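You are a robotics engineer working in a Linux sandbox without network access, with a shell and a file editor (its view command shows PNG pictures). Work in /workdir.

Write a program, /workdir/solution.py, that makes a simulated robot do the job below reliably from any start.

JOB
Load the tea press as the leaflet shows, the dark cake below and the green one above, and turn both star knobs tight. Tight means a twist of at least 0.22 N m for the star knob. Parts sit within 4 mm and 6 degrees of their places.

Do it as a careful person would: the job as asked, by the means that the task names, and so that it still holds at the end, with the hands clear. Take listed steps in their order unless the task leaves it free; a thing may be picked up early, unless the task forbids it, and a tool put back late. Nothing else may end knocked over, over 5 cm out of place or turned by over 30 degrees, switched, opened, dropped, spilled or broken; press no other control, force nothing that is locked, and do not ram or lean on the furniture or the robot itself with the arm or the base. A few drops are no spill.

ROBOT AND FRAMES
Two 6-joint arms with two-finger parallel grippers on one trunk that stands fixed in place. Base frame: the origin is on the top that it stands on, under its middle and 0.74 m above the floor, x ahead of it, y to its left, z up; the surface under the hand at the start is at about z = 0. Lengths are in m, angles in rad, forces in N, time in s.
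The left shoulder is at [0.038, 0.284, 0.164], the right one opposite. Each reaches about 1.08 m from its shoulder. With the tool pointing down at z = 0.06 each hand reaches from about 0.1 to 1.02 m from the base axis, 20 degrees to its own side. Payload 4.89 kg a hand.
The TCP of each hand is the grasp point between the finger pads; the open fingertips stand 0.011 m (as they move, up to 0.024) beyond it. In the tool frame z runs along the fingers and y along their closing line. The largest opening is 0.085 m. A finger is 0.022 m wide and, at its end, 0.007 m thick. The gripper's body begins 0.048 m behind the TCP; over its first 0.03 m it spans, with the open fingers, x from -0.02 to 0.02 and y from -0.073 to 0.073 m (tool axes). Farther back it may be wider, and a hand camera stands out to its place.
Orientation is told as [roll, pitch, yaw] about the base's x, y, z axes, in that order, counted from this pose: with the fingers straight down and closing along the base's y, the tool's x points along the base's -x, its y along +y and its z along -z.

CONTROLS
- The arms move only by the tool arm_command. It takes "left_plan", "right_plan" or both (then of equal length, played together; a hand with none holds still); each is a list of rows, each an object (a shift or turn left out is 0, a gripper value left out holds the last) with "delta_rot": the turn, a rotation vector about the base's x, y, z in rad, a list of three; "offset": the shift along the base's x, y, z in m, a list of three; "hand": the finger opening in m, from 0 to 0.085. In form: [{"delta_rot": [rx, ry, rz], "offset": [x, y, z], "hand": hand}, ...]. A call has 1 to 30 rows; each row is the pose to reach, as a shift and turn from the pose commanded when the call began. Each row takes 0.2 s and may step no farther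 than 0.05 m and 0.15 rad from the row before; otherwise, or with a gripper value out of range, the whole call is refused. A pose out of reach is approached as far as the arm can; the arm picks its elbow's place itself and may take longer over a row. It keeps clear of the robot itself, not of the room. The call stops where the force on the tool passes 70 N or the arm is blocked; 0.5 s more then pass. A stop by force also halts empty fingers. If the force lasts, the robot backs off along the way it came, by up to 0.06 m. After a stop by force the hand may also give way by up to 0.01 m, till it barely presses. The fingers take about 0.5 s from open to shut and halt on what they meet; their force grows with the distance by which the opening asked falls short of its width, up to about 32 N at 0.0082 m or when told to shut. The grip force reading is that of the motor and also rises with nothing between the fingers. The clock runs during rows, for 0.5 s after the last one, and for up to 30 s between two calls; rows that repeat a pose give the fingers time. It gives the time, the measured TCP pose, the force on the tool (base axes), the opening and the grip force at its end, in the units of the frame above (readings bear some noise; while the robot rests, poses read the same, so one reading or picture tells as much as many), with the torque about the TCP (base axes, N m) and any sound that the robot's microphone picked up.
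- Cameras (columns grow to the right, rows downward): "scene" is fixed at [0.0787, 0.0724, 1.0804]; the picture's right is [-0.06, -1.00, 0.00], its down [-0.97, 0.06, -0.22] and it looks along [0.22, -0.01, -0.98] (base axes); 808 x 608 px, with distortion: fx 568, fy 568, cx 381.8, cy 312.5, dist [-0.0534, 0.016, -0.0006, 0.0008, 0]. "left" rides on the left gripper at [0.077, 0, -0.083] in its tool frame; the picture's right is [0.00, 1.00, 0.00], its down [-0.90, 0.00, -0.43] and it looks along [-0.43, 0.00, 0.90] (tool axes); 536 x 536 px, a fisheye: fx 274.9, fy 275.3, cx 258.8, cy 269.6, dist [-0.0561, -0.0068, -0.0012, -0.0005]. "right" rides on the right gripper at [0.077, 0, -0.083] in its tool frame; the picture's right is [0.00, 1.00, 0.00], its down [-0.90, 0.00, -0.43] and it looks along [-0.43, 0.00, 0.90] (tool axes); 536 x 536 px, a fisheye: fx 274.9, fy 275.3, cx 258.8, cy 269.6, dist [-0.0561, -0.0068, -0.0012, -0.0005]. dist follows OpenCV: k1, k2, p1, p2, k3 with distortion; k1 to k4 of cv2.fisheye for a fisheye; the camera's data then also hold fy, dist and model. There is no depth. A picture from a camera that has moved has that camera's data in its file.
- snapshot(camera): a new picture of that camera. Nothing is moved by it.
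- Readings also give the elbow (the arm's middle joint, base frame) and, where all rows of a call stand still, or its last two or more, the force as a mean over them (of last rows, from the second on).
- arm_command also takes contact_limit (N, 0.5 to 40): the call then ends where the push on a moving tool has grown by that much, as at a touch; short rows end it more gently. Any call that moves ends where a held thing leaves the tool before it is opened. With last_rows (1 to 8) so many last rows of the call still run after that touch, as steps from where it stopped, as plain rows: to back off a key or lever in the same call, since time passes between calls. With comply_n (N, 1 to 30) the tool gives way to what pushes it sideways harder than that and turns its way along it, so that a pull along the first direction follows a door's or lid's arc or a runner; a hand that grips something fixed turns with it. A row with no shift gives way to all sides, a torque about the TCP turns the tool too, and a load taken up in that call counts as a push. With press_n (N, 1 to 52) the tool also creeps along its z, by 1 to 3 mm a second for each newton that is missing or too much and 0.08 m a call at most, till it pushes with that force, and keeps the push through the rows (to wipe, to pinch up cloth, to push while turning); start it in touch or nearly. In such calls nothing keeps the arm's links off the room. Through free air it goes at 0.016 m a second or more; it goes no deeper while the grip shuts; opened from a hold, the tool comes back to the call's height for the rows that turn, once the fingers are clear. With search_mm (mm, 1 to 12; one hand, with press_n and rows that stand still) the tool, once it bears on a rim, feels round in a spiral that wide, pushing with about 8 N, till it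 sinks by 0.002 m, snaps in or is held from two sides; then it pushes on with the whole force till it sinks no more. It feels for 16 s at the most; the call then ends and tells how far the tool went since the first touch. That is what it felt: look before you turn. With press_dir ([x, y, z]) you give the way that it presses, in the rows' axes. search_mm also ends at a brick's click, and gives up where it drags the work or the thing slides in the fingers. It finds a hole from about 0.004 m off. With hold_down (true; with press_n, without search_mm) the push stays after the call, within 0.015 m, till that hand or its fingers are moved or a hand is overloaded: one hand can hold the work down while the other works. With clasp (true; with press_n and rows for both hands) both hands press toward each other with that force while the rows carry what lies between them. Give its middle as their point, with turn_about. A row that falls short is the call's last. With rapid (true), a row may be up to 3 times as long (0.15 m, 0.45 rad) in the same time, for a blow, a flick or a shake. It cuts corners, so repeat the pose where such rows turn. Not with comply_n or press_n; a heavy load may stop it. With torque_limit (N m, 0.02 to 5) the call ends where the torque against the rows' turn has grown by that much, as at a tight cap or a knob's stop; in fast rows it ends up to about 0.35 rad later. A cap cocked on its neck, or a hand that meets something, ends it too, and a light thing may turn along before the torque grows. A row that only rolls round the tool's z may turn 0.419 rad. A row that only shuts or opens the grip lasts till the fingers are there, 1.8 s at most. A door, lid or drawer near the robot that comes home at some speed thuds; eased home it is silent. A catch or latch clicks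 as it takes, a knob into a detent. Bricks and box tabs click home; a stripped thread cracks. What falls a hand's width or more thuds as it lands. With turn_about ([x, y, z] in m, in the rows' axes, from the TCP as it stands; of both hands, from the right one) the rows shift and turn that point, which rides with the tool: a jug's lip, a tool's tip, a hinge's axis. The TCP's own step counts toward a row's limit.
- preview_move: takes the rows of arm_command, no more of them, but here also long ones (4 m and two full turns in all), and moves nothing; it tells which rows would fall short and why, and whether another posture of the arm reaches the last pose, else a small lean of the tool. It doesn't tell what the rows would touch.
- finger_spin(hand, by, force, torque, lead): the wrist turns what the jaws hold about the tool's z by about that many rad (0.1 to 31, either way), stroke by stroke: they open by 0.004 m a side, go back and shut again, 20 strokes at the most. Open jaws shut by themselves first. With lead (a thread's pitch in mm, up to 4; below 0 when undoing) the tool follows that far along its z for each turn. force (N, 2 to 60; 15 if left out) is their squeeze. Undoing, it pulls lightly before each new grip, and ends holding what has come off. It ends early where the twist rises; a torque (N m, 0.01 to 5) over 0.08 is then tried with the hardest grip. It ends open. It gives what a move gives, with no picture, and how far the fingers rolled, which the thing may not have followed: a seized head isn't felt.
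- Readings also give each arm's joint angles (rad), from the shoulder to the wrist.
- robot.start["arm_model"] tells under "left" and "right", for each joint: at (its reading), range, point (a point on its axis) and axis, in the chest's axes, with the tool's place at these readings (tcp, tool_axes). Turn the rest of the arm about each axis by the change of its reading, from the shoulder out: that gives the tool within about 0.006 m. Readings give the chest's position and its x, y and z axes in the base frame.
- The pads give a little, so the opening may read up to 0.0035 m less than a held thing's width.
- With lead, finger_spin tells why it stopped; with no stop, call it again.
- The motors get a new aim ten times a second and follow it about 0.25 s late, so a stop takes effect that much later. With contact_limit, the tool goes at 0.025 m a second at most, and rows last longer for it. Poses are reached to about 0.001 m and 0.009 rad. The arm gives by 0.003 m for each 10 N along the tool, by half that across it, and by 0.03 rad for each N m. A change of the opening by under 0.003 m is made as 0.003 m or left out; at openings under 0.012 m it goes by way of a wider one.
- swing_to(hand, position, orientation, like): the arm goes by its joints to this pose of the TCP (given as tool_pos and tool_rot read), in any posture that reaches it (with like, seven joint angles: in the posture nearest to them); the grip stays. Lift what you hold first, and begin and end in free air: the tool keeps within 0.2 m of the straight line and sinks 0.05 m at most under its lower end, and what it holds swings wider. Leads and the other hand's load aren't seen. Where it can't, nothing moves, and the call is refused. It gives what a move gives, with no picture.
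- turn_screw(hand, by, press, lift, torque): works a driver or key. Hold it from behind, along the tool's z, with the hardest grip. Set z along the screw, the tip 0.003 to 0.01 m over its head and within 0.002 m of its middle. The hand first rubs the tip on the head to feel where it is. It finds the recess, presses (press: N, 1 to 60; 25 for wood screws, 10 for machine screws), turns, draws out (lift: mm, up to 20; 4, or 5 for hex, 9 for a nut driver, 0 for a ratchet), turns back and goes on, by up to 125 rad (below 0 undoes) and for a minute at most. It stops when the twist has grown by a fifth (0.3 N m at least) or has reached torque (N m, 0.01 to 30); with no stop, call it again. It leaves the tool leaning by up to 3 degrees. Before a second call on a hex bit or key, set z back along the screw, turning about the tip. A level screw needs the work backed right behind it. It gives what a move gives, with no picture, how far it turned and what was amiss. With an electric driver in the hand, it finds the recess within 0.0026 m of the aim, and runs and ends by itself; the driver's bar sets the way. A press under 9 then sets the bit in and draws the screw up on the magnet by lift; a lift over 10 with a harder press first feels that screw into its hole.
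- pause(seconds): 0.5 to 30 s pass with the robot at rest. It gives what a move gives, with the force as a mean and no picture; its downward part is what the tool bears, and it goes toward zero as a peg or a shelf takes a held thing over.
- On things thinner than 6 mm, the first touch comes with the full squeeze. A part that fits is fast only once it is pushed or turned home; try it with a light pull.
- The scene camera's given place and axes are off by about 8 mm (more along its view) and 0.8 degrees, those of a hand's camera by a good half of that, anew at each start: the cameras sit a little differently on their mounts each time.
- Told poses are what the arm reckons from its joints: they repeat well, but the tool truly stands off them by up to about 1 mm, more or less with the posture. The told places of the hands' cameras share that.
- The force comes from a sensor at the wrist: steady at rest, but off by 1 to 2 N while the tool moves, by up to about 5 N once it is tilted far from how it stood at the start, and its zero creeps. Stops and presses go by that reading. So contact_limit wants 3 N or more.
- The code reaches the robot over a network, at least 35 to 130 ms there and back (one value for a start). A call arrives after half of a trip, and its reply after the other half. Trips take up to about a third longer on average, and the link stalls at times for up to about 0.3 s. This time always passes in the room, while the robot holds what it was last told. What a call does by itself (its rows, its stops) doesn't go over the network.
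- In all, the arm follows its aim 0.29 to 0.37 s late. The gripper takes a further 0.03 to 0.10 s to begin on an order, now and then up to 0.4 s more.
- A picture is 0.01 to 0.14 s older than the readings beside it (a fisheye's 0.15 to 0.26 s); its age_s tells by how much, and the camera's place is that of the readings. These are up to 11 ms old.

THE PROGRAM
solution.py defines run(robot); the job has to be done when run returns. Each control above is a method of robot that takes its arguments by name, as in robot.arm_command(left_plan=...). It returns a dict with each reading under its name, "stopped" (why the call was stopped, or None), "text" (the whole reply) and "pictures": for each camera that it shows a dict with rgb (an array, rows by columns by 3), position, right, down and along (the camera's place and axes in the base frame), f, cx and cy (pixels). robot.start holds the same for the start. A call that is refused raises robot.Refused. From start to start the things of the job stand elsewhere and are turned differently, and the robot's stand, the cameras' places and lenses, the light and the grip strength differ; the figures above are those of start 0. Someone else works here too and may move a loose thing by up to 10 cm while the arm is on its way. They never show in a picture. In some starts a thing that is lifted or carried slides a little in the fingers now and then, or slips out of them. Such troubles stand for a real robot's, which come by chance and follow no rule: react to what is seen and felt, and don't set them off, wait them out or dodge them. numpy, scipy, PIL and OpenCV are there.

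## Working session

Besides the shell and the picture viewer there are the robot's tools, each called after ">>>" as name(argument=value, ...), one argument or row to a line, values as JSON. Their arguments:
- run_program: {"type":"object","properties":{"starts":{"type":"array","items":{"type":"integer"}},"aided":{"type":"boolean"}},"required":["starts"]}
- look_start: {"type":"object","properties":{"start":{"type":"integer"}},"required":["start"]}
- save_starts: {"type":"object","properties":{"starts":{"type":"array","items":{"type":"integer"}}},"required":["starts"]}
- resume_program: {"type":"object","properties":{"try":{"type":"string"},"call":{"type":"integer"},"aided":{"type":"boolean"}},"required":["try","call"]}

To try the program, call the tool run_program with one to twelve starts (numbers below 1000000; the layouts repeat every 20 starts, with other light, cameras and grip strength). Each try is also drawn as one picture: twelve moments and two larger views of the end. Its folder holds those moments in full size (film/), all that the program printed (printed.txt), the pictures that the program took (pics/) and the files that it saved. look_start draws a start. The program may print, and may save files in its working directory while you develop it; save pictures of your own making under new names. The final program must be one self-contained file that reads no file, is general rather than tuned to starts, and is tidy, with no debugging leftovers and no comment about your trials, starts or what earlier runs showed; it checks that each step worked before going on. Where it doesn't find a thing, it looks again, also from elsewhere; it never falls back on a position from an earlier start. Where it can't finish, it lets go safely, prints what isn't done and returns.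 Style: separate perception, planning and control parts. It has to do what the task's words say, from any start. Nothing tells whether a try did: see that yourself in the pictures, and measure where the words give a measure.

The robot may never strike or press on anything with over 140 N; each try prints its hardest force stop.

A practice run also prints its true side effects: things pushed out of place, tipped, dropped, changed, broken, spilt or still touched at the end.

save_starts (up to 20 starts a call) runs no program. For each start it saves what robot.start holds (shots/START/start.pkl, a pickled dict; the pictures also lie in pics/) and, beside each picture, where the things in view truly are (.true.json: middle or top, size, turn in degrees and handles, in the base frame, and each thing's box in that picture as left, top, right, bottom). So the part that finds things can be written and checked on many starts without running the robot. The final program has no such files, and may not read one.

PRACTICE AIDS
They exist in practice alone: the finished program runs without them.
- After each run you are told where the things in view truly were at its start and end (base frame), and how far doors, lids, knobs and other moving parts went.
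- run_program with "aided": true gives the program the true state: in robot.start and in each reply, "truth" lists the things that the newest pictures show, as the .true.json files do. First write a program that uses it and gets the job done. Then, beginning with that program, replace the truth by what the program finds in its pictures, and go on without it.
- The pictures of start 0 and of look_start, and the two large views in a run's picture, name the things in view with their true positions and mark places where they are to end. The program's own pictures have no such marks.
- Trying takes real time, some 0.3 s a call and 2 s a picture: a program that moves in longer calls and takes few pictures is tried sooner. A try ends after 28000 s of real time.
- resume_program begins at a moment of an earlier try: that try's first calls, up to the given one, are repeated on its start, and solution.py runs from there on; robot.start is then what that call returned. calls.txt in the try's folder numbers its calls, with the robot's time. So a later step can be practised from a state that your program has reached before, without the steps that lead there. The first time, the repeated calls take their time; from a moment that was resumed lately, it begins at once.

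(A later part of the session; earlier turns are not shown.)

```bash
    def tighten(self):
        """Bring both knobs down level with each other, then tighten them in turns."""
        arm, room = self.arm, self.room
        for side in (-1, 1):
            self.run_down(side, LAYERS[-1].seat + BAR.height + 0.002)
        seat = arm.touch(arm.press[:2], LAYERS[-1].seat + BAR.height)
        for side in (-1, 1):
            top = arm.touch(room.rod(side, arm.press), self.knob_feet[side] + KNOB.height)
            self.report("touch", seat, top - KNOB.height, self.knob_feet[side])
            self.knob_feet[side] = top - KNOB.height
        for side in (1, -1):
            self.run_down(side, seat)
        firm = 0
        for count in range(20):
            turned, twist = self.nip(1 if count % 2 else -1, 0.5)
            firm = firm + 1 if twist >= TIGHT and turned < 0.25 else 0
            if firm == 2:
                return
        raise Failure("the knobs did not come tight")

    def report(self, *words):
        pass

    def finish(self):
        self.arm.rise(OVER_ALL)


def run(robot):
    job = Job(robot)
    try:
        job.survey()
        for layer in LAYERS:
            job.load(layer)
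        for side in (-1, 1):
            job.start_knob(side)
        job.tighten()
    except (Failure, robot.Refused) as trouble:
        print("Not done:", trouble)
    job.finish()
EOF
cat > dev/harness.py <<'EOF'


# ===================== development harness =====================
import pickle, time, traceback
np.set_printoptions(precision=4, suppress=True, linewidth=250)
_LOG = open('log.txt', 'w'); _REC = []; _S = {'clock': 0, 'truth': None, 'n': 0, 'tag': ''}
def _log(*a):
    print(f"[{_S['n']} {_S['clock']:.0f}]", *[round(float(x), 4) if isinstance(x, (float, np.floating)) else x for x in a], file=_LOG, flush=True)
def _short(T): return [(t['name'], tuple(t['centre']), t['yaw'], t['tilt']) for t in T or []]
class _Spy:
    def __init__(s, r): s.r = r; s.start = r.start; s.Refused = r.Refused; s.known = {}
    def __getattr__(s, name):
        f = getattr(s.r, name)
        def call(**kw):
            _S['n'] += 1
            try: o = f(**kw)
            except s.r.Refused as e: _log('REFUSED', name, e); raise
            _S['clock'] = o.get('clock', _S['clock'])
            if o.get('truth'): _S['truth'] = o['truth']
            if name == 'preview_move':
                if 'fall short' in o['text']: _log('preview', o['text'][:160].replace('\n', ' '))
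            elif o.get('stopped') and 'as much as was asked' not in o['stopped']: _log('STOP', o['stopped'][:200])
            for l in o['text'].split('\n'):
                if any(w in l for w in ('sound', 'heard', 'thud', 'crack', 'click')): _log('SOUND', l[:200])
            if name == 'arm_command': _S['last'] = {k: v for k, v in o.items() if k not in ('pictures', 'text', 'truth')}
            _REC.append((_S['n'], name, _S['clock'], _short(o.get('truth')), {k: o.get(k) for k in ('left_tool_pos', 'right_tool_pos', 'left_opening', 'right_opening')}))
            return o
        return call
_PICS = []
_look = Arm.look
def _look2(self):
    v = _look(self)
    import inspect
    who = [f.function for f in inspect.stack()[1:5] if f.function not in ('wrapped', '<listcomp>', '<genexpr>')]
    pic = dict(v.lens); pic['rgb'] = cv2.imencode('.png', np.ascontiguousarray(pic['rgb']))[1]
    _PICS.append(dict(n=_S['n'], who=who, side=self.name, pic=pic, corr=self.correction, table=self.table, truth=_S['truth'], pose=self.pose, axes=self.axes, opening=self.opening,
                      held=None if self.held is None else (self.held.kind.name, self.held.pose), press=self.press, mount=self.mount, tag=_S['tag']))
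    return v
Arm.look = _look2
Job.report = lambda self, *a: _log(*a, [(t['centre'], t['yaw'], t['tilt']) for t in _S['truth'] or [] if t['centre'][2] > 0.125 and t['name'] != 'leaflet'] if self.room.yoked else '')
def _trace(cls, name, before=None, after=None):
    f = getattr(cls, name)
    def wrapped(self, *a, **k):
        if before: before(self, *a)
        r = f(self, *a, **k)
        if after: after(self, r, *a)
        return r
    setattr(cls, name, wrapped)
def _parts(job):
    out = []
    for p in job.room.parts:
        d = min([gap(t['centre'], p.pose) for t in _S['truth'] or [] if t['name'] == p.kind.name] + [9])
        out.append(f"{p.kind.name.split()[-1 if 'tea' not in p.kind.name else 0]}({p.pose[0]:.3f},{p.pose[1]:.3f}) t{p.trust:.2f} e{d*1e3:.0f}")
    return ' | '.join(out)
def _tag(job, t): _S['tag'] = t; _log('==', t)
_trace(Job, 'survey', after=lambda j, r: _log('survey', [a.press[[0, 1, 3]] for a in j.arms], 'leaflet', j.room.leaflet, '\n     ', _parts(j)))
_trace(Job, 'load', before=lambda j, l: _tag(j, l.kind.name))
_trace(Job, 'start_knob', before=lambda j, s: _tag(j, 'star knob'))
_trace(Job, 'search', before=lambda j, k, *a: _log('SEARCH', k.name, *a), after=lambda j, r, *a: _log('   ', _parts(j)))
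_trace(Job, 'set_aside', before=lambda j, *a: _log('SET ASIDE'))
_trace(Job, 'reach_for', after=lambda j, r, p: _log('reach', j.arm.name, r[:5]))
_trace(Job, 'close_on', after=lambda j, r, p, g: _log('close', r, p.pose[:4], round(p.trust, 2), j.arm.opening))
_run = run
def run(robot):
    _S['truth'] = robot.start.get('truth')
    t = time.time()
    try: _run(_Spy(robot))
    except Exception: _log(traceback.format_exc()); print(traceback.format_exc()[-400:])
    _log('end', time.time() - t)
    pickle.dump(dict(pics=_PICS, rec=_REC), open('out.pkl', 'wb'))
EOF
cat > mk.sh <<'EOF'
#!/bin/sh
cat src/a_things.py src/b_perception.py src/c_planning.py src/d_control.py src/e_job.py > src/prod.py
if [ "$1" = final ]; then cp src/prod.py solution.py; else cat src/prod.py dev/harness.py $2 > solution.py; fi
python3 -m pyflakes src/prod.py 2>/dev/null; python3 -c "import ast;ast.parse(open('solution.py').read())"
EOF
chmod +x mk.sh; ./mk.sh
cat > dev/t5.py <<'EOF'
import json,time
exec(open('src/prod.py').read())
np.set_printoptions(precision=2,suppress=True,linewidth=200)
import pickle
cal=pickle.load(open('dev/cal2.pkl','rb'))
sw=[Swing([0.06,0.42]),Swing([0.06,-0.42])]
K={k.name:k for k in KINDS}
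for s in range(20):
    T=json.load(open(f'shots/{s}/pics/000_scene.true.json'))['things']
    d=pickle.load(open(f'shots/{s}/start.pkl','rb'))
    room=Room(sw); room.press=find_press([View(p) for p in d['pictures'].values()])
    for t in T:
        if t['name']=='leaflet': a=np.radians(t['yaw']+90); room.leaflet=pose_of(*(t['centre'][:2]-0.096*heading(a)),0,a)
        else: room.parts.append(Part(K[t['name']],pose_of(*t['centre'][:2],0,np.radians(t['yaw']))))
    print(s,room.press[[0,1,3]] if room.press is not None else None,len(T))
    if room.press is None: continue
    for p in room.parts:
        t0=time.time()
        w=sorted([(c,i,g) for i,x in enumerate(sw) for c,g in plan_grasps(room,x,p,x.parked())],key=lambda w:w[0])
        if not w or w[0][0]>3: print('    ',p.kind.name,p.pose[:2],w and (round(w[0][0],1),w[0][1],w[0][2][3:5],round(grasp_clearance(room,sw[w[0][1]],p,w[0][2]),3)),round(time.time()-t0,2))
EOF
python3 dev/t5.py
```

```text
0 [0.32 0.05 1.57] 11
     star knob [0.09 0.04] (np.float64(4.3), 0, array([-2.18, -0.3 ]), np.float64(0.025)) 0.06
1 [0.3  0.1  1.57] 11
     dark tea cake [0.03 0.18] (np.float64(3.8), 0, array([-0.97,  0.3 ]), np.float64(0.056)) 0.1
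2 [0.35 0.06 1.57] 11
     yoke bar [0.11 0.03] (np.float64(8.6), 0, array([-1.34, -0.55]), np.float64(0.008)) 0.01
3 [ 0.16 -0.    1.57] 11
4 [0.32 0.04 1.57] 11
5 [0.31 0.1  1.57] 11
     plunger [0.07 0.17] (np.float64(3.8), 0, array([-0.97,  0.3 ]), np.float64(0.054)) 0.1
     pressure cap [0.27 0.44] (np.float64(3.7), 0, array([0.87, 0.3 ]), np.float64(0.055)) 0.05
6 [0.37 0.04 1.57] 11
7 [ 0.36 -0.03  1.57] 11
8 [ 0.35 -0.04  1.57] 11
9 [0.38 0.04 1.57] 11
10 [0.37 0.04 1.57] 11
11 [ 0.36 -0.04  1.57] 11
12 [0.32 0.01 1.57] 11
13 [0.28 0.06 1.57] 11
     mould ring [0.36 0.01] (np.float64(5.1), 0, array([-3.06,  0.  ]), np.float64(0.007)) 0.13
     pressure cap [0.18 0.37] (np.float64(4.8), 1, array([ 2.27, -0.3 ]), np.float64(0.029)) 0.07
14 [0.38 0.05 1.57] 11
15 [0.26 0.01 1.57] 11
     dark tea cake [0.1  0.03] (np.float64(3.4), 0, array([-2.01,  0.  ]), np.float64(0.011)) 0.13
16 [ 0.3  -0.    1.57] 11
     yoke bar [ 0.21 -0.03] (np.float64(10.9), 1, array([1.83, 0.  ]), np.float64(0.003)) 0.01
17 [0.37 0.06 1.57] 11
     yoke bar [0.46 0.06] (np.float64(15.5), 0, array([-1.82, -0.55]), np.float64(0.003)) 0.01
18 [ 0.35 -0.04  1.57] 11
19 [ 0.36 -0.05  1.57] 11
```

```bash
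cd /workdir; ls; wc -l src/*.py dev/harness.py; cat mk.sh; cat src/a_things.py
```

```text
dev
mk.sh
pics
runs
shots
solution.py
src
start0
   167 src/a_things.py
   324 src/b_perception.py
   270 src/c_planning.py
   136 src/d_control.py
   370 src/e_job.py
  1267 src/prod.py
    70 dev/harness.py
  2604 total
#!/bin/sh
cat src/a_things.py src/b_perception.py src/c_planning.py src/d_control.py src/e_job.py > src/prod.py
if [ "$1" = final ]; then cp src/prod.py solution.py; else cat src/prod.py dev/harness.py $2 > solution.py; fi
python3 -m pyflakes src/prod.py 2>/dev/null; python3 -c "import ast;ast.parse(open('solution.py').read())"
"""Load the tea press as its leaflet shows and turn both star knobs tight.

The file has five parts: the things of the job, perception, planning, control,
and the job itself.  Lengths are in m, angles in rad, forces in N.

A pose is an array (x, y, z, yaw, pitch, spin): a turn about z, then about the
new y, then about the new z.  The pose of a part is that of the middle of its
foot.  In a hand's frame x points away from its camera, y along the closing
line and z up the gripper.
"""

import copy
from dataclasses import dataclass, field

import cv2
import numpy as np
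from scipy.optimize import least_squares
from scipy.spatial.transform import Rotation

X, Y, Z, YAW, PITCH, SPIN = range(6)
UP = np.array([0.0, 0.0, 1.0])


class Failure(Exception):
    """A step of the job could not be done."""


def pose_of(x=0.0, y=0.0, z=0.0, yaw=0.0, pitch=0.0, spin=0.0):
    return np.array([x, y, z, yaw, pitch, spin], float)


def axes_of(poses):
    """The rotation matrix of a pose, or those of a stack of poses."""
    return Rotation.from_euler("ZYZ", np.asarray(poses)[..., 3:]).as_matrix()


def to_outer(poses, points):
    """Points given in the frame of a pose (or of several), in the frame around it."""
    return points @ np.swapaxes(axes_of(poses), -1, -2) + np.asarray(poses)[..., None, :3]


def to_inner(pose, points):
    return (points - pose[:3]) @ axes_of(pose)


def heading(angle):
    return np.array([np.cos(angle), np.sin(angle)])


def wrap(angle, period=2 * np.pi):
    return (angle + period / 2) % period - period / 2


def gap(a, b):
    """The level distance between two places."""
    return float(np.hypot(a[0] - b[0], a[1] - b[1]))


# ---------------------------------------------------------------------------
# The things of the job
# ---------------------------------------------------------------------------

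# An edge is a row (point, outward level normal, slope).  A camera sees it while
# it lies behind the edge by less than slope times its height above it.
TOP, FOOT = 1e3, 0.0


def round_edge(radius, z, slope=TOP, centre=(0.0, 0.0), count=48, wave=0.0):
    """A level circle; with a wave, a rosette of six lobes."""
    angle = np.arange(count) * 2 * np.pi / count
    reach = radius * (1 + wave * np.cos(6 * angle))
    normal = angle + np.arctan2(6 * radius * wave * np.sin(6 * angle), reach)
    flat = np.zeros(count)
    return np.column_stack([reach[:, None] * heading(angle).T + centre, flat + z,
                            heading(normal).T, flat, flat + slope])


def box_edge(half_x, half_y, z, slope=TOP, counts=(20, 8)):
    """A level rectangle without its corners."""
    rows = []
    for side in (-1, 1):
        rows += [(t * half_x, side * half_y, z, 0, side, 0, slope)
                 for t in np.linspace(-0.9, 0.9, counts[0])]
        rows += [(side * half_x, t * half_y, z, side, 0, 0, slope)
                 for t in np.linspace(-0.8, 0.8, counts[1])]
    return np.array(rows, float)


@dataclass(frozen=True, eq=False)
class Kind:
    """What a part is like."""
    name: str
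    length: float
    width: float        # across the jaws
    height: float
    tip: float          # how high above its foot the fingertips take it
    face: tuple         # inner and outer half width of its top face
    tint: tuple         # log brightness, redness and blueness against the table's
    blur: tuple         # how much these vary
    period: float       # the turn after which it looks the same; 0 if it is round
    edges: np.ndarray = field(repr=False)


ROD_OFFSET, ROD_RADIUS, ROD_TOP = 0.065, 0.005, 0.150
PLATE_HALF, PLATE_TOP = (0.100, 0.055), 0.016
BOSS_RADIUS, BOSS_TOP = 0.0229, 0.024
SCREW_PLACE, SCREW_RADIUS, SCREW_TOP = (0.086, 0.040), 0.00515, 0.0192
PLATE_TINT, BOSS_TINT = (-0.1, -0.38, 0.18), (0.4, 0.04, -0.75)
THREAD_PITCH = 0.0015
LEAFLET_HALF, LEAFLET_TOP, LEAFLET_LEAN, LEAFLET_DEPTH = 0.21, 0.265, 0.15, 0.195

CAKE_EDGES = np.vstack([round_edge(0.0232, 0.017), round_edge(0.0232, 0.0, FOOT)])
RING = Kind("mould ring", 0.058, 0.058, 0.030, 0.010, (0.025, 0.029),
            (0.5, -0.15, 0.18), (0.35, 0.08, 0.09), 0.0,
            np.vstack([round_edge(0.029, 0.030), round_edge(0.025, 0.030)]))
DARK_CAKE = Kind("dark tea cake", 0.0465, 0.0465, 0.017, 0.010, (0.0, 0.021),
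                 (-0.28, 0.03, 0.08), (0.17, 0.08, 0.07), 0.0, CAKE_EDGES)
GREEN_CAKE = Kind("green tea cake", 0.0465, 0.0465, 0.017, 0.010, (0.0, 0.021),
                  (0.05, -0.31, -0.20), (0.4, 0.12, 0.13), 0.0, CAKE_EDGES)
PLUNGER = Kind("plunger", 0.058, 0.058, 0.024, 0.009, (0.0, 0.0235),
               (0.62, -0.03, -0.10), (0.28, 0.08, 0.10), 0.0,
               np.vstack([round_edge(0.0235, 0.024), round_edge(0.029, 0.016, 0.7),
                          round_edge(0.029, 0.008, FOOT)]))
CAP = Kind("pressure cap", 0.058, 0.058, 0.022, 0.007, (0.0, 0.024),
           (0.4, 0.0, -0.75), (0.6, 0.14, 0.28), 0.0,
           np.vstack([round_edge(0.024, 0.022), round_edge(0.029, 0.017, 1.0),
                      round_edge(0.029, 0.0, FOOT)]))
BAR = Kind("yoke bar", 0.180, 0.034, 0.018, 0.004, (0.0, 0.017),
           (0.0, 0.24, 0.05), (0.4, 0.13, 0.10), np.pi,
           np.vstack([box_edge(0.090, 0.017, 0.018), box_edge(0.090, 0.017, 0.0, FOOT)]
                     + [round_edge(0.0065, 0.018, centre=(side * ROD_OFFSET, 0), count=16)
                        for side in (-1, 1)]))
KNOB = Kind("star knob", 0.041, 0.040, 0.024, 0.011, (0.005, 0.018),
            (-0.4, -0.19, 0.23), (0.4, 0.09, 0.10), np.pi / 3,
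            np.vstack([round_edge(0.0187, 0.0235, wave=0.09, count=60),
                       round_edge(0.0187, 0.011, FOOT, wave=0.09, count=60),
                       round_edge(0.0047, 0.024, wave=0.09, count=24)]))
KINDS = (RING, DARK_CAKE, GREEN_CAKE, PLUNGER, CAP, BAR, KNOB)


@dataclass(eq=False)
class Part:
    """A part as it was last seen."""
    kind: Kind
    pose: np.ndarray
    trust: float = 1.0


@dataclass(frozen=True)
class Layer:
    """A step of the leaflet: a part, and the heights of its foot as it goes in."""
    kind: Kind
    entry: float        # where it begins to enter what lies below
    release: float      # where the hand can take it no lower
    seat: float         # where it ends


LAYERS = (
    Layer(RING, 0.024, 0.016, 0.016),
    Layer(DARK_CAKE, 0.046, 0.036, 0.024),
    Layer(PLUNGER, 0.046, 0.041, 0.041),
    Layer(RING, 0.065, 0.057, 0.057),
    Layer(GREEN_CAKE, 0.087, 0.077, 0.065),
    Layer(PLUNGER, 0.087, 0.082, 0.082),
    Layer(CAP, 0.106, 0.100, 0.100),
    Layer(BAR, ROD_TOP, 0.122, 0.122),
)
```

```bash
cd /workdir; cat src/b_perception.py
```

```text
# ---------------------------------------------------------------------------
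# Perception
# ---------------------------------------------------------------------------

WORK_AREA = ((-0.10, 0.80), (-0.62, 0.62))


class View:
    """A picture together with the place of its camera."""

    def __init__(self, picture, correction=np.zeros(6), table=None):
        self.lens = picture
        self.rgb = np.asarray(picture["rgb"], np.float32)
        axes = np.array([picture[key] for key in ("right", "down", "along")], float).T
        self.told = np.array(picture["position"], float), Rotation.from_matrix(axes).as_matrix()
        self.correct(correction)
        self.slopes = {}
        self.table = self.table_colour() if table is None else table

    def correct(self, correction):
        """Shift and turn the camera, in its own axes, off its told place."""
        position, axes = self.told
        self.position = position + axes @ correction[:3]
        self.axes = axes @ Rotation.from_rotvec(correction[3:]).as_matrix()

    def inside(self, position, axes):
        """The same view, told in another frame."""
        other = copy.copy(self)
        other.position, other.axes = (self.position - position) @ axes, axes.T @ self.axes
        return other

    def project(self, points, precision=np.float32):
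        lens, k = self.lens, self.lens["dist"]
        x, y, z = np.moveaxis((points - self.position) @ self.axes, -1, 0)
        radius = np.hypot(x, y) + 1e-12
        angle = np.arctan2(radius, z)
        if lens["model"] == "fisheye":
            t = np.minimum(angle, 1.5) ** 2
            scale = angle * (1 + t * (k[0] + t * (k[1] + t * (k[2] + t * k[3])))) / radius
        else:
            tangent = np.tan(np.minimum(angle, 1.2))
            t = np.minimum(tangent, 1.2) ** 2
            scale = tangent * (1 + t * (k[0] + t * (k[1] + t * k[4]))) / radius
        return np.stack([lens["cx"] + lens["f"] * x * scale,
                         lens["cy"] + lens["fy"] * y * scale], -1).astype(precision)

    def shows(self, points, border=2):
        pixels, size = self.project(points), np.array(self.rgb.shape[1::-1])
        return np.all((pixels > border) & (pixels < size - 1 - border), -1)

    def colours(self, points):
        return sample(self.rgb, self.project(points))

    def table_colour(self):
        """The commonest colour of the work area: the white balance of this camera."""
        grid = level_grid((0.05, 0.45), (-0.45, 0.45), 0.0, 0.01)
        colours = self.colours(grid)[self.shows(grid)]
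        warm = colours[(colours[:, 0] > 1.15 * colours[:, 2]) & (colours[:, 0] > 30)]
        return np.median(warm if len(warm) > 100 else self.rgb.reshape(-1, 3), 0)

    def tints(self, points):
        """Log brightness, redness and blueness of points, against the table's."""
        red, green, blue = np.moveaxis(np.log((self.colours(points) + 3) / (self.table + 3)), -1, 0)
        return np.stack([(red + green + blue) / 3, red - green, blue - green], -1)

    def slope(self, blur):
        """The picture's colour gradient along its columns and its rows."""
        if blur not in self.slopes:
            smooth = cv2.GaussianBlur(self.rgb, (0, 0), blur)
            self.slopes[blur] = [cv2.Sobel(smooth, -1, *order, scale=blur / 8)
                                 for order in ((1, 0), (0, 1))]
        return self.slopes[blur]


def sample(image, pixels):
    return cv2.remap(image, pixels[..., 0], pixels[..., 1], cv2.INTER_LINEAR)


def level_grid(x_range, y_range, z, step):
    x, y = np.meshgrid(np.arange(*x_range, step), np.arange(*y_range, step), indexing="ij")
    return np.stack([x, y, np.full_like(x, z)], -1)


def likeness(tints, tint, blur):
    return np.exp(-0.5 * np.sum(((tints - tint) / blur) ** 2, -1)).astype(np.float32)


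def peaks(score, count, floor, spacing):
    """The indices of the best places of a map, no two of them close together."""
    score, found = score.copy(), []
    while len(found) < count and score.max() > floor:
        row, column = np.unravel_index(score.argmax(), score.shape)
        found.append((row, column))
        cv2.circle(score, (int(column), int(row)), spacing, floor, -1)
    return found


# -- Fitting a known outline to a picture

def edge_strength(view, points, tangents, blur):
    """How much more the picture changes across these edges than along them."""
    pixels = view.project(points)
    along = view.project(points + 1e-3 * tangents) - pixels
    along /= np.linalg.norm(along, axis=-1, keepdims=True) + 1e-9
    by_column, by_row = (sample(slope, pixels) for slope in view.slope(blur))
    across = np.linalg.norm(by_column * along[..., 1:] - by_row * along[..., :1], axis=-1)
    length = np.linalg.norm(by_column * along[..., :1] + by_row * along[..., 1:], axis=-1)
    return np.maximum(across - length, 0)


def visible_edges(view, edges, pose):
    sight = to_inner(pose, view.position) - edges[:, :3]
    facing = np.sum(sight * edges[:, 3:6], 1) + edges[:, 6] * sight[:, 2] > 0
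    return edges[facing & view.shows(to_outer(pose, edges[:, :3]))]


def outline_strength(view, edges, poses, blur):
    tangents = np.cross(UP, edges[:, 3:6]) @ np.swapaxes(axes_of(poses), -1, -2)
    return edge_strength(view, to_outer(poses, edges[:, :3]), tangents, blur)


def fit_outline(view, edges, start, spans):
    """The pose, about within spans of start, at which the edges lie best on the picture's.

    Each round draws new poses like the best of the round before.  Also returns
    the share of the edges that the picture shows in the end.
    """
    chance = np.random.default_rng(0)
    free = np.count_nonzero(spans)
    count, kept = 12 * free ** 2, 4 * free
    pose = np.array(start, float)
    poses = pose + chance.uniform(-1, 1, (6 * count, 6)) * spans
    pixel = np.linalg.norm(view.position - pose[:3]) / view.lens["f"]
    spread = np.max(spans[:3]) / pixel / 4
    for _ in range(5 * free):
        seen = visible_edges(view, edges, pose)
        if len(seen) < 0.25 * len(edges):
            return pose, 0.0
        blur = next((blur for blur in (0.8, 1.3, 2.0) if spread < 1.2 * blur), 3.0)
        poses[0] = pose
        score = np.log1p(outline_strength(view, seen, poses, blur) / 1.5).mean(1)
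        best = poses[np.argsort(-score)[:kept]]
        pose = best[0]
        pixels = view.project(to_outer(best, seen[:, :3]))
        spread = np.median(np.linalg.norm(pixels - pixels[0], axis=-1))
        if spread < 0.1:
            break
        poses = pose + chance.normal(size=(count, kept)) @ (best - pose) / np.sqrt(kept)
    return pose, float(np.mean(outline_strength(view, seen, pose[None], 0.8) > 2.0))


# -- The press, which also serves to calibrate the hands' cameras

def find_press(views):
    """The rough pose of the empty press: a teal plate round a yellow boss."""
    step = 0.004
    grid = level_grid(*WORK_AREA, PLATE_TOP, step)
    patch = level_grid((-0.12, 0.122), (-0.12, 0.122), 0.0, step)
    radius = np.linalg.norm(patch, axis=-1)
    best = 0.1, None
    for view in views:
        tints = view.tints(grid)
        teal = likeness(tints, PLATE_TINT, (0.6, 0.12, 0.14)) * view.shows(grid)
        yellow = average(likeness(tints, BOSS_TINT, (0.8, 0.15, 0.3)), radius < 0.02)
        for yaw in np.radians(np.arange(0, 180, 10)):
            beyond = np.max(np.abs(to_inner(pose_of(yaw=yaw), patch)[..., :2]) - PLATE_HALF, -1)
            plate = average(teal, (beyond < 0) & (radius > 0.026))
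            score = (plate - average(teal, (beyond > 0) & (beyond < 0.015))) * np.sqrt(yellow.clip(0))
            if score.max() > best[0]:
                best = score.max(), pose_of(*grid.reshape(-1, 3)[score.argmax(), :2], yaw=yaw)
    return best[1]


def average(image, mask):
    return cv2.filter2D(image.astype(np.float32), -1, mask.astype(np.float32) / mask.sum(),
                        borderType=cv2.BORDER_CONSTANT)


def press_edges(camera):
    """The edges of the empty press as seen from camera, each with the change of colour across it."""
    plate = box_edge(*PLATE_HALF, PLATE_TOP, counts=(24, 14))
    plate[np.sum((camera - plate[:, :3]) * plate[:, 3:6], 1) > 0, 2] = 0.0
    groups = [(plate, (-1.0, 0.5, 0.5)), (round_edge(BOSS_RADIUS, BOSS_TOP, count=64), (0.5, 0.5, -0.3))]
    groups += [(round_edge(SCREW_RADIUS, SCREW_TOP, centre=np.multiply(SCREW_PLACE, corner), count=16),
                (0.4, 0.3, 0.3)) for corner in ((1, 1), (1, -1), (-1, 1), (-1, -1))]
    return np.vstack([np.column_stack([edges[:, :6], np.tile(change, (len(edges), 1))])
                      for edges, change in groups])


def nearest_edges(view, edges, pose, reach):
    """Where the picture shows each edge within reach pixels, and the edge's normal there."""
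    pixels = view.project(to_outer(pose, edges[:, :3]))
    along = view.project(to_outer(pose, edges[:, :3] + 1e-3 * np.cross(UP, edges[:, 3:6]))) - pixels
    normals = along[:, ::-1] * (-1, 1) / np.linalg.norm(along, axis=1, keepdims=True)
    shifts = np.arange(-reach, reach + 0.01, 0.1)
    probes = (pixels[:, None] + shifts[:, None] * normals[:, None]).astype(np.float32)
    change = -sum(np.sum(sample(slope, probes) * edges[:, None, 6:], -1) * normals[:, axis, None]
                  for axis, slope in enumerate(view.slope(0.8)))
    smooth = cv2.GaussianBlur(change, (0, 0), 5.0, sigmaY=0.01)
    return pixels + shifts[smooth.argmax(1), None] * normals, normals


def calibrate(views, press):
    """Fit the pose of the press and the mounting error of the camera that took the views.

    Also returns the median misfit in pixels.
    """
    free = [X, Y, YAW]
    press, guess = press.copy(), np.r_[press[free], np.zeros(6)]
    models = [press_edges(to_inner(press, view.position)) for view in views]

    def adopt(values):
        press[free] = values[:3]
        for view in views:
            view.correct(values[3:])

    def misfit(values):
        adopt(values)
        rows = [np.sum((view.project(to_outer(press, edges[:, :3]), float) - pixels) * normals, 1)
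                for view, edges, (pixels, normals) in zip(views, models, found)]
        return np.concatenate(rows + [values[3:6] / 0.01, values[6:] / 0.02])

    for reach in (18, 12, 7, 4, 2, 2):
        adopt(guess)
        found = [nearest_edges(view, edges, press, reach) for view, edges in zip(views, models)]
        guess = least_squares(misfit, guess, loss="cauchy", f_scale=reach / 5, x_scale=1e-3, max_nfev=12).x
    error = float(np.median(np.abs(misfit(guess))))
    return press, guess[3:], error


# -- The leaflet on its stand

def find_leaflet(views):
    """The pose of the leaflet: the middle of its foot line, with x pointing behind it."""
    rim = np.array([(a, b) for a in np.linspace(-1, 1, 9) for b in (0, 1)]
                   + [(a, b) for a in (-1, 1) for b in np.linspace(0.1, 0.9, 6)])
    size = np.array([[0, LEAFLET_HALF, 0], [LEAFLET_LEAN, 0, LEAFLET_TOP]])
    inward = np.where(np.abs(rim - (0, 0.5)) == (1, 0.5), np.sign((0, 0.5) - rim), 0)
    inward = inward @ (size / np.linalg.norm(size, axis=1, keepdims=True))
    papers = []
    for view in views:
        tints = np.log((view.rgb + 3) / (view.table + 3))
        papers.append(((tints.min(-1) > 0.3) & (tints[..., 2] > tints[..., 0])).astype(np.float32))
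    pose, spans = pose_of(0.5), np.array([0.3, 0.4, 0, 0.6, 0, 0])
    for count, margin in ((21, 0.025), (9, 0.012), (9, 0.006), (9, 0.004)):
        axes = [np.linspace(-span, span, count) if span else [0.0] for span in spans]
        poses = pose + np.stack(np.meshgrid(*axes), -1).reshape(-1, 6)
        score = 0
        for view, paper in zip(views, papers):
            inner, outer = (sample(paper, view.project(to_outer(poses, rim @ size + side * margin * inward)))
                            for side in (1, -1))
            score = score + np.mean(inner * (1 - outer), 1)
        pose, spans = poses[score.argmax()], spans * 3 / (count - 1)
    return pose if score.max() > 0.4 else None


# -- Loose parts

def face_masks(kind, yaw, step):
    """The top face of a part on a small map, and what lies round it."""
    half = step * np.ceil((kind.length / 2 + 0.02) / step)
    patch = to_inner(pose_of(yaw=yaw), level_grid((-half, half + step / 2), (-half, half + step / 2), 0.0, step))
    if kind.length > 2 * kind.width:
        off = np.maximum(np.abs(patch[..., 0]) - (kind.length - kind.width) / 2, np.abs(patch[..., 1]))
    else:
        off = np.linalg.norm(patch, axis=-1)
    inner, outer = kind.face
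    around = (off > kind.width / 2 + 0.008) & (off < kind.width / 2 + 0.018)
    return (off >= inner) & (off <= outer), around | (off < inner - 0.005)


def spot_parts(view, area, floor):
    """Places whose colour and size suit a part that stands at the height floor."""
    step, level = 0.002, floor + 0.02
    grid = level_grid(*area, level, step)
    sight = grid - view.position
    valid = view.shows(grid) & (np.hypot(sight[..., 0], sight[..., 1]) < -1.6 * sight[..., 2])
    tints = view.tints(grid).astype(np.float32)
    table = valid * likeness(tints, (0, 0, 0), (0.5, 0.08, 0.08))
    shade = [cv2.GaussianBlur(cv2.resize(image, None, fx=0.25, fy=0.25, interpolation=cv2.INTER_AREA), (0, 0), 5)
             for image in (table * tints[..., 0], table + 1e-3)]
    tints[..., 0] -= cv2.resize(shade[0] / shade[1], tints.shape[1::-1])
    for kind in KINDS:
        smooth = tints if kind is RING else cv2.GaussianBlur(tints, (0, 0), 1.5)
        like = likeness(smooth, kind.tint, kind.blur) * valid
        yaws = np.radians(np.arange(0, 180, 7.5)) if kind is BAR else [0.0]
        scores = np.array([average(like, face) - average(like, around)
                           for face, around in (face_masks(kind, yaw, step) for yaw in yaws)])
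        for cell in peaks(scores.max(0), 5, 0.15, int(0.6 * kind.length / step)):
            top = view.position + sight[cell] * (floor + kind.height - view.position[2]) / sight[cell][2]
            yield kind, pose_of(top[0], top[1], floor, yaws[scores[:, cell[0], cell[1]].argmax()])


def colour_match(view, kind, pose):
    """How well the top face of a part at this pose has the colour of its kind."""
    points = level_grid((-kind.length / 2, kind.length / 2), (-kind.width / 2, kind.width / 2), kind.height, 0.002)
    off = np.abs(points[..., 1]) if kind is BAR else np.hypot(points[..., 0], points[..., 1])
    points = points[(off > kind.face[0] + 0.001) & (off < kind.face[1] - 0.001)]
    tint = np.median(view.tints(to_outer(pose, points)[None])[0], 0)
    return float(likeness(tint, kind.tint, np.multiply(kind.blur, (1.5, 1.0, 1.0))))


def fit_part(view, kind, start, reach):
    """The part of this kind that stands upright within reach of start, with the trust in it."""
    turn = {BAR: 0.1, KNOB: np.pi / 6}.get(kind, 0.0)
    pose, support = fit_outline(view, kind.edges, start, pose_of(reach, reach, yaw=turn))
    return Part(kind, pose, support * colour_match(view, kind, pose) ** 0.3)


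def find_parts(view, area=WORK_AREA, floor=0.0):
    """All that looks like a part, the most trusted first."""
    parts = [fit_part(view, kind, pose, 0.012) for kind, pose in spot_parts(view, area, floor)]
    return sorted(parts, key=lambda part: -part.trust)


def fit_held_part(view, kind, expected):
    """The pose of a held part in the hand's frame, which is also the frame of the view."""
    turn = {BAR: 0.01, KNOB: 0.2}.get(kind, 0.0)
    fits = [fit_outline(view, kind.edges, expected, pose_of(reach, 0.001, reach, pitch=lean, spin=turn))
            for reach, lean in ((0.002, 0.04), (0.009, 0.25))]
    pose, support = fits[fits[1][1] > fits[0][1] + 0.05]
    return Part(kind, pose, support * colour_match(view, kind, pose) ** 0.3)
```

```bash
cd /workdir; cat src/c_planning.py
```

```text
# ---------------------------------------------------------------------------
# Planning
# ---------------------------------------------------------------------------

FULL_OPENING = 0.085
ARM_OFFSET = 0.134          # of the tool from the plane in which the arm swings
WRIST_BACK, WRIST_HEIGHT = 0.100, 0.242
WRIST_TURN = 2.85           # either way
REACH = (0.258, 0.87)
ROW_SHIFT, ROW_TURN, ROW_ROLL = 0.045, 0.14, 0.40
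LOOK_RISE = 0.045           # of the last look over the grasp
OVER_PRESS, OVER_ALL = 0.215, 0.33


def fingertip(opening):
    """How far the fingertips stand beyond the TCP."""
    return np.sqrt(0.0571 ** 2 - (0.0376 - (FULL_OPENING - opening) / 2) ** 2) - 0.032


def wide_of(kind):
    """The opening with which the jaws come down round a part."""
    return kind.width + 0.016


def hand_balls(opening):
    """The gripper, its camera and the end of the arm as balls (x, y, z, radius) in the hand's frame."""
    half, end = opening / 2, -fingertip(opening)
    finger = [(0, half + 0.003, end + 0.009, 0.012), (0, half + 0.007, end + 0.030, 0.015),
              (0, half + 0.014, end + 0.052, 0.019), (0, 0.043 + 0.3 * half, 0.065, 0.020),
              (0, 0.035, 0.095, 0.028)]
    middle = [(0, 0, 0.075, 0.030), (0, 0, 0.115, 0.040), (0, 0, 0.160, 0.044), (0, 0, 0.200, 0.048),
              (0, 0, 0.250, 0.062), (0.040, 0, 0.095, 0.024), (-0.083, 0, 0.096, 0.024), (-0.052, 0, 0.112, 0.016)]
    return np.vstack([finger, np.multiply(finger, (1, -1, 1, 1)), middle])


def part_balls(part):
    """A part as balls in the frame that its pose is told in."""
    kind = part.kind
    half = (kind.length - kind.width) / 2
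    points = np.array([(x, 0, kind.height / 2) for x in np.linspace(-half, half, 1 + int(half / 0.01))])
    return np.column_stack([to_outer(part.pose, points), np.full(len(points), kind.width / 2 + 0.003)])


class Swing:
    """Where one arm stands and how it gets about."""

    def __init__(self, base):
        self.base = np.array(base[:2], float)
        self.side = np.sign(self.base[1])

    def polar(self, place):
        """Distance and direction from the arm's base; the direction jumps only behind the trunk."""
        x, y = np.moveaxis(np.asarray(place)[..., :2] - self.base, -1, 0)
        return np.hypot(x, y), wrap(np.arctan2(y, x) - 0.8 * self.side) + 0.8 * self.side

    def bearing(self, place):
        """The direction of the arm's plane, which is also the middle of the wrist's range."""
        distance, direction = self.polar(place)
        return direction + self.side * np.arcsin(ARM_OFFSET / np.maximum(distance, ARM_OFFSET))

    def unwound(self, pose):
        """The same pose with its yaw told as the wrist has to turn it."""
        pose, middle = pose.copy(), self.bearing(self.wrist(pose))
        pose[YAW] = middle + wrap(pose[YAW] - middle)
        return pose

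    @staticmethod
    def wrist(poses):
        return to_outer(poses, WRIST_HEIGHT * UP[None])[..., 0, :]

    def reaches(self, pose):
        wrist = self.wrist(pose)
        return (REACH[0] < self.polar(wrist)[0] < REACH[1]
                and abs(wrap(pose[YAW] - self.bearing(wrist))) < WRIST_TURN)

    def wrist_balls(self, poses):
        """The joints behind the tool, for each of the poses."""
        wrist = self.wrist(poses)
        ahead = np.column_stack([heading(self.bearing(wrist)).T, np.zeros(len(wrist))])
        outward = self.side * np.cross(UP, ahead)
        points = [wrist - WRIST_BACK * ahead + share * ARM_OFFSET * outward for share in (0, 0.5, 1)]
        return np.concatenate([np.stack(points, 1), np.full((len(wrist), 3, 1), 0.06)], -1)

    def parked(self):
        """Swung round behind its own base, out of the other arm's way."""
        bearing = self.side * 2.7
        place = self.base + 0.33 * heading(bearing) - self.side * ARM_OFFSET * heading(bearing + np.pi / 2)
        return pose_of(*place, 0.45, bearing)

    def arc(self, start, goal):
        """Closely spaced poses from start to goal, round the arm's base."""
        (near, first), (far, last) = self.polar(start), self.polar(goal)
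        length = np.hypot(far - near, (last - first) * max(near, far))
        share = np.linspace(0, 1, 2 + int(max(length / 0.035, np.abs(goal - start)[YAW:].max() / 0.135)))
        poses = start + share[:, None] * (goal - start)
        poses[:, :2] = self.base + ((near + share * (far - near)) * heading(first + share * (last - first))).T
        return poses


class Room:
    """What is known to stand on the table."""

    def __init__(self, swings):
        # A solid is a row (x, y, yaw, half length, half width, rounding, top).
        self.robot = [(0, 0, 0, 0, 0, 0.047, 0.06), (0.01, 0, 0, 0.05, 0.02, 0, 0.10), (-0.02, 0, 0, 0, 0, 0.03, 0.3)]
        self.robot += [(*swing.base, 0, 0, 0, 0.075, 0.24) for swing in swings]
        self.press = None
        self.leaflet = None
        self.stack_top = BOSS_TOP
        self.yoked = False
        self.parts = []

    def rod(self, side, press=None):
        return to_outer(self.press if press is None else press, np.array([[side * ROD_OFFSET, 0, 0]]))[0, :2]

    def stack(self):
        solids = [(*self.press[:2], 0, 0, 0, RING.width / 2, self.stack_top)]
        if self.yoked:
            solids.append((*self.press[[X, Y, YAW]], ROD_OFFSET + 0.005, 0, 0.021, ROD_TOP + KNOB.height))
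        return solids

    def frame(self):
        solids = [(*self.rod(side), 0, 0, 0, ROD_RADIUS, ROD_TOP) for side in (-1, 1)]
        return solids + [(*self.press[[X, Y, YAW]], *PLATE_HALF, 0, PLATE_TOP)]

    def solids(self, but=None):
        loose = [(*part.pose[[X, Y, YAW]], (part.kind.length - part.kind.width) / 2, 0, part.kind.width / 2,
                  part.pose[Z] + part.kind.height) for part in self.parts if part is not but]
        return self.robot + (loose if self.press is None else loose + self.frame() + self.stack())

    def distance(self, points, solids):
        """How far each point is from the leaflet and the solids; negative inside them."""
        x, y, yaw, half_x, half_y, rounding, top = np.array(solids).T
        dx, dy = points[..., :1] - x, points[..., 1:2] - y
        along = np.abs(dx * np.cos(yaw) + dy * np.sin(yaw)) - half_x
        across = np.abs(dy * np.cos(yaw) - dx * np.sin(yaw)) - half_y
        distance = corner_distance(corner_distance(along, across) - rounding, points[..., 2:] - top).min(-1)
        if self.leaflet is not None:
            x, y, z = np.moveaxis(to_inner(self.leaflet, points), -1, 0)
            front = (z * LEAFLET_LEAN - x * LEAFLET_TOP) / np.hypot(LEAFLET_LEAN, LEAFLET_TOP)
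            profile = np.maximum(np.maximum(front, x - LEAFLET_DEPTH), z - LEAFLET_TOP)
            distance = np.minimum(distance, corner_distance(profile, np.abs(y) - LEAFLET_HALF) - 0.005)
        return distance

    def clearance(self, swing, poses, balls, solids):
        """The least gap, at each of the poses, between the room and the balls or the wrist."""
        wrist = swing.wrist_balls(poses)
        others = [solid for solid in solids if gap(solid, swing.base) > 1e-6]
        return np.minimum((self.distance(to_outer(poses, balls[:, :3]), solids) - balls[:, 3]).min(1),
                          (self.distance(wrist[..., :3], others) - wrist[..., 3]).min(1))

    def hides(self, camera, part, balls=None):
        """Whether something fixed, or one of the balls, stands between a camera and a part."""
        top = part.pose[:3] + part.kind.height * UP
        sight = top + np.linspace(0, 1, 60)[:, None] * (camera - top)
        if self.distance(sight, self.robot + self.stack()).min() < 0.003:
            return True
        return balls is not None and np.any(np.linalg.norm(sight[:, None] - balls[:, :3], axis=-1) < balls[:, 3])

    def note(self, seen, in_view):
        """Take in the parts that a picture shows; in_view tells which places it shows well."""
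        fresh = []
        for part in sorted(seen, key=lambda part: -part.trust - 0.3 * (part.kind is RING)):
            if all(gap(part.pose, other.pose) > 0.03 for other in fresh):
                fresh.append(part)
        for old in list(self.parts):
            twin = next((part for part in fresh if gap(part.pose, old.pose) < 0.03), None)
            if twin is not None and twin.kind is not old.kind and old.trust > twin.trust + 0.1 and not in_view(old):
                fresh.remove(twin)
            elif twin is not None or in_view(old):
                self.parts.remove(old)
        self.parts += fresh

    def likeliest(self, kind):
        """The part of a kind to take next: of those clearly seen, the nearest to the press."""
        parts = [part for part in self.parts if part.kind is kind]
        return max(parts, key=lambda part: min(part.trust, 0.75) - 0.05 * gap(part.pose, self.press), default=None)

    def free_spot(self, swing, near):
        """A place on the table between the arms where any part can be set down and taken again."""
        spots = level_grid((0.12, 0.42), (-0.36, 0.37), 0.02, 0.02).reshape(-1, 3)
        solids = self.solids()
        room = np.min([self.distance(spots + height * UP, solids) - need
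                       for height, need in ((-0.015, 0.10), (0.1, 0.11), (0.2, 0.11))], 0)
        cost = np.hypot(*(spots[:, :2] - near[:2]).T) - 20 * np.minimum(room, 0)
        distance = swing.polar(spots)[0]
        return spots[np.where((distance > 0.3) & (distance < 0.75), cost, np.inf).argmin(), :2]


def corner_distance(a, b):
    """The distance from a body, given the distances from two faces of it that meet squarely."""
    return np.hypot(np.maximum(a, 0), np.maximum(b, 0)) + np.minimum(np.maximum(a, b), 0)


def plan_route(room, swing, start, goal, balls, floor):
    """Poses from start to goal that keep as low as floor and what stands in the way allow."""
    def clear_of_robot(pose):
        for centre in (np.zeros(2), swing.base * (1, -1)):
            if 0 < gap(pose, centre) < 0.2:
                away = (pose[:2] - centre) / gap(pose, centre) + (0.7, 0)
                return [pose + pose_of(*(0.2 - gap(pose, centre)) * away / np.linalg.norm(away))]
        return []

    stops = [start, goal]
    if gap(start, goal) > 0.03 or abs(goal[YAW] - start[YAW]) > 0.3:
        stops[1:1] = clear_of_robot(start) + clear_of_robot(goal)
    poses = np.vstack([start] + [swing.arc(a, b)[1:] for a, b in zip(stops, stops[1:])])
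    levels = np.arange(floor, max(floor, OVER_ALL) + 0.03, 0.015)
    trials = np.repeat(poses[:, None], len(levels), 1)
    trials[..., Z] = levels
    solids = room.solids()[len(room.robot):] + room.robot[:2]
    clear = room.clearance(swing, trials.reshape(-1, 6), balls, solids).reshape(len(poses), -1)
    enough = np.minimum(0.022, clear[:, -1:] - 0.001)
    need = levels[(np.minimum.accumulate(clear[:, ::-1], 1)[:, ::-1] >= enough).argmax(1)]
    need = np.max([need, np.r_[need[1:], need[-1]], np.r_[need[0], need[:-1]]], 0)
    need[[0, -1]] = np.maximum(need[[0, -1]], (start[Z], goal[Z]))
    index = np.arange(len(poses))
    poses[:, Z] = np.max(need - 0.028 * np.abs(index[:, None] - index), 1)
    return list(poses) + [goal]


def grasp_pose(part, yaw, lean):
    """The pose of the hand that has its pads on the sides of a part."""
    kind = part.kind
    pads = pose_of(*part.pose[:2], part.pose[Z] + kind.tip + 0.004 + 0.008 * abs(np.sin(lean)), yaw, lean)
    return np.r_[to_outer(pads, (fingertip(kind.width) - 0.004) * UP[None])[0], pads[3:]]


def grasp_clearance(room, swing, part, grasp):
    """The least gap round the open hand as it comes straight down to a grasp."""
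    column = grasp + np.outer(np.arange(0, 0.2, 0.02), pose_of(z=1))
    return room.clearance(swing, column, hand_balls(wide_of(part.kind)), room.solids(but=part)).min()


def plan_grasps(room, swing, part, present):
    """The ways for one arm to take a part, as (cost, pose), the cheapest first."""
    period = {BAR: np.pi, KNOB: np.pi / 6}.get(part.kind, np.pi / 12)
    first = {BAR: part.pose[YAW], KNOB: part.pose[YAW] + np.pi / 12}.get(part.kind, present[YAW])
    ways = []
    for lean in (0.0, 0.3, -0.3, 0.55, -0.55):
        for yaw in first + np.arange(0, 2 * np.pi - 0.01, period):
            grasp = swing.unwound(grasp_pose(part, yaw, lean))
            clearance = grasp_clearance(room, swing, part, grasp) if swing.reaches(grasp) else -1
            if clearance > 0.001:
                cost = (0.03 / min(clearance, 0.03) + 8 * abs(lean) + 1.5 * swing.polar(grasp)[0]
                        + 0.1 * abs(grasp[YAW] - swing.bearing(grasp)))
                if gap(present, grasp) < 0.15:
                    cost += 0.2 * abs(grasp[YAW] - present[YAW]) - 0.5
                ways.append((cost, grasp))
    return sorted(ways, key=lambda way: way[0])


def hand_pose_for(held, place, yaw):
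    """The pose of the hand that stands a held part upright with its foot at place."""
    pose = pose_of(yaw=yaw, pitch=-held.pose[PITCH])
    pose[:3] = place - axes_of(pose) @ held.pose[:3]
    return pose


def plan_setting(room, swing, held, place, yaws, present):
    """Of the given yaws, the one at which the hand best sets a held part down at place."""
    poses = [swing.unwound(hand_pose_for(held, place, yaw)) for yaw in yaws]
    poses = np.array([pose for pose in poses if swing.reaches(pose)])
    if not len(poses):
        raise Failure(f"the place of the {held.kind.name} is out of reach")
    solids = [solid for solid in room.solids() if gap(solid, place) > 0.01]
    clearance = room.clearance(swing, poses, hand_balls(wide_of(held.kind)), solids)
    return poses[np.argmax(np.minimum(clearance, 0.02) - 0.002 * np.abs(poses[:, YAW] - present[YAW]))][YAW]
```

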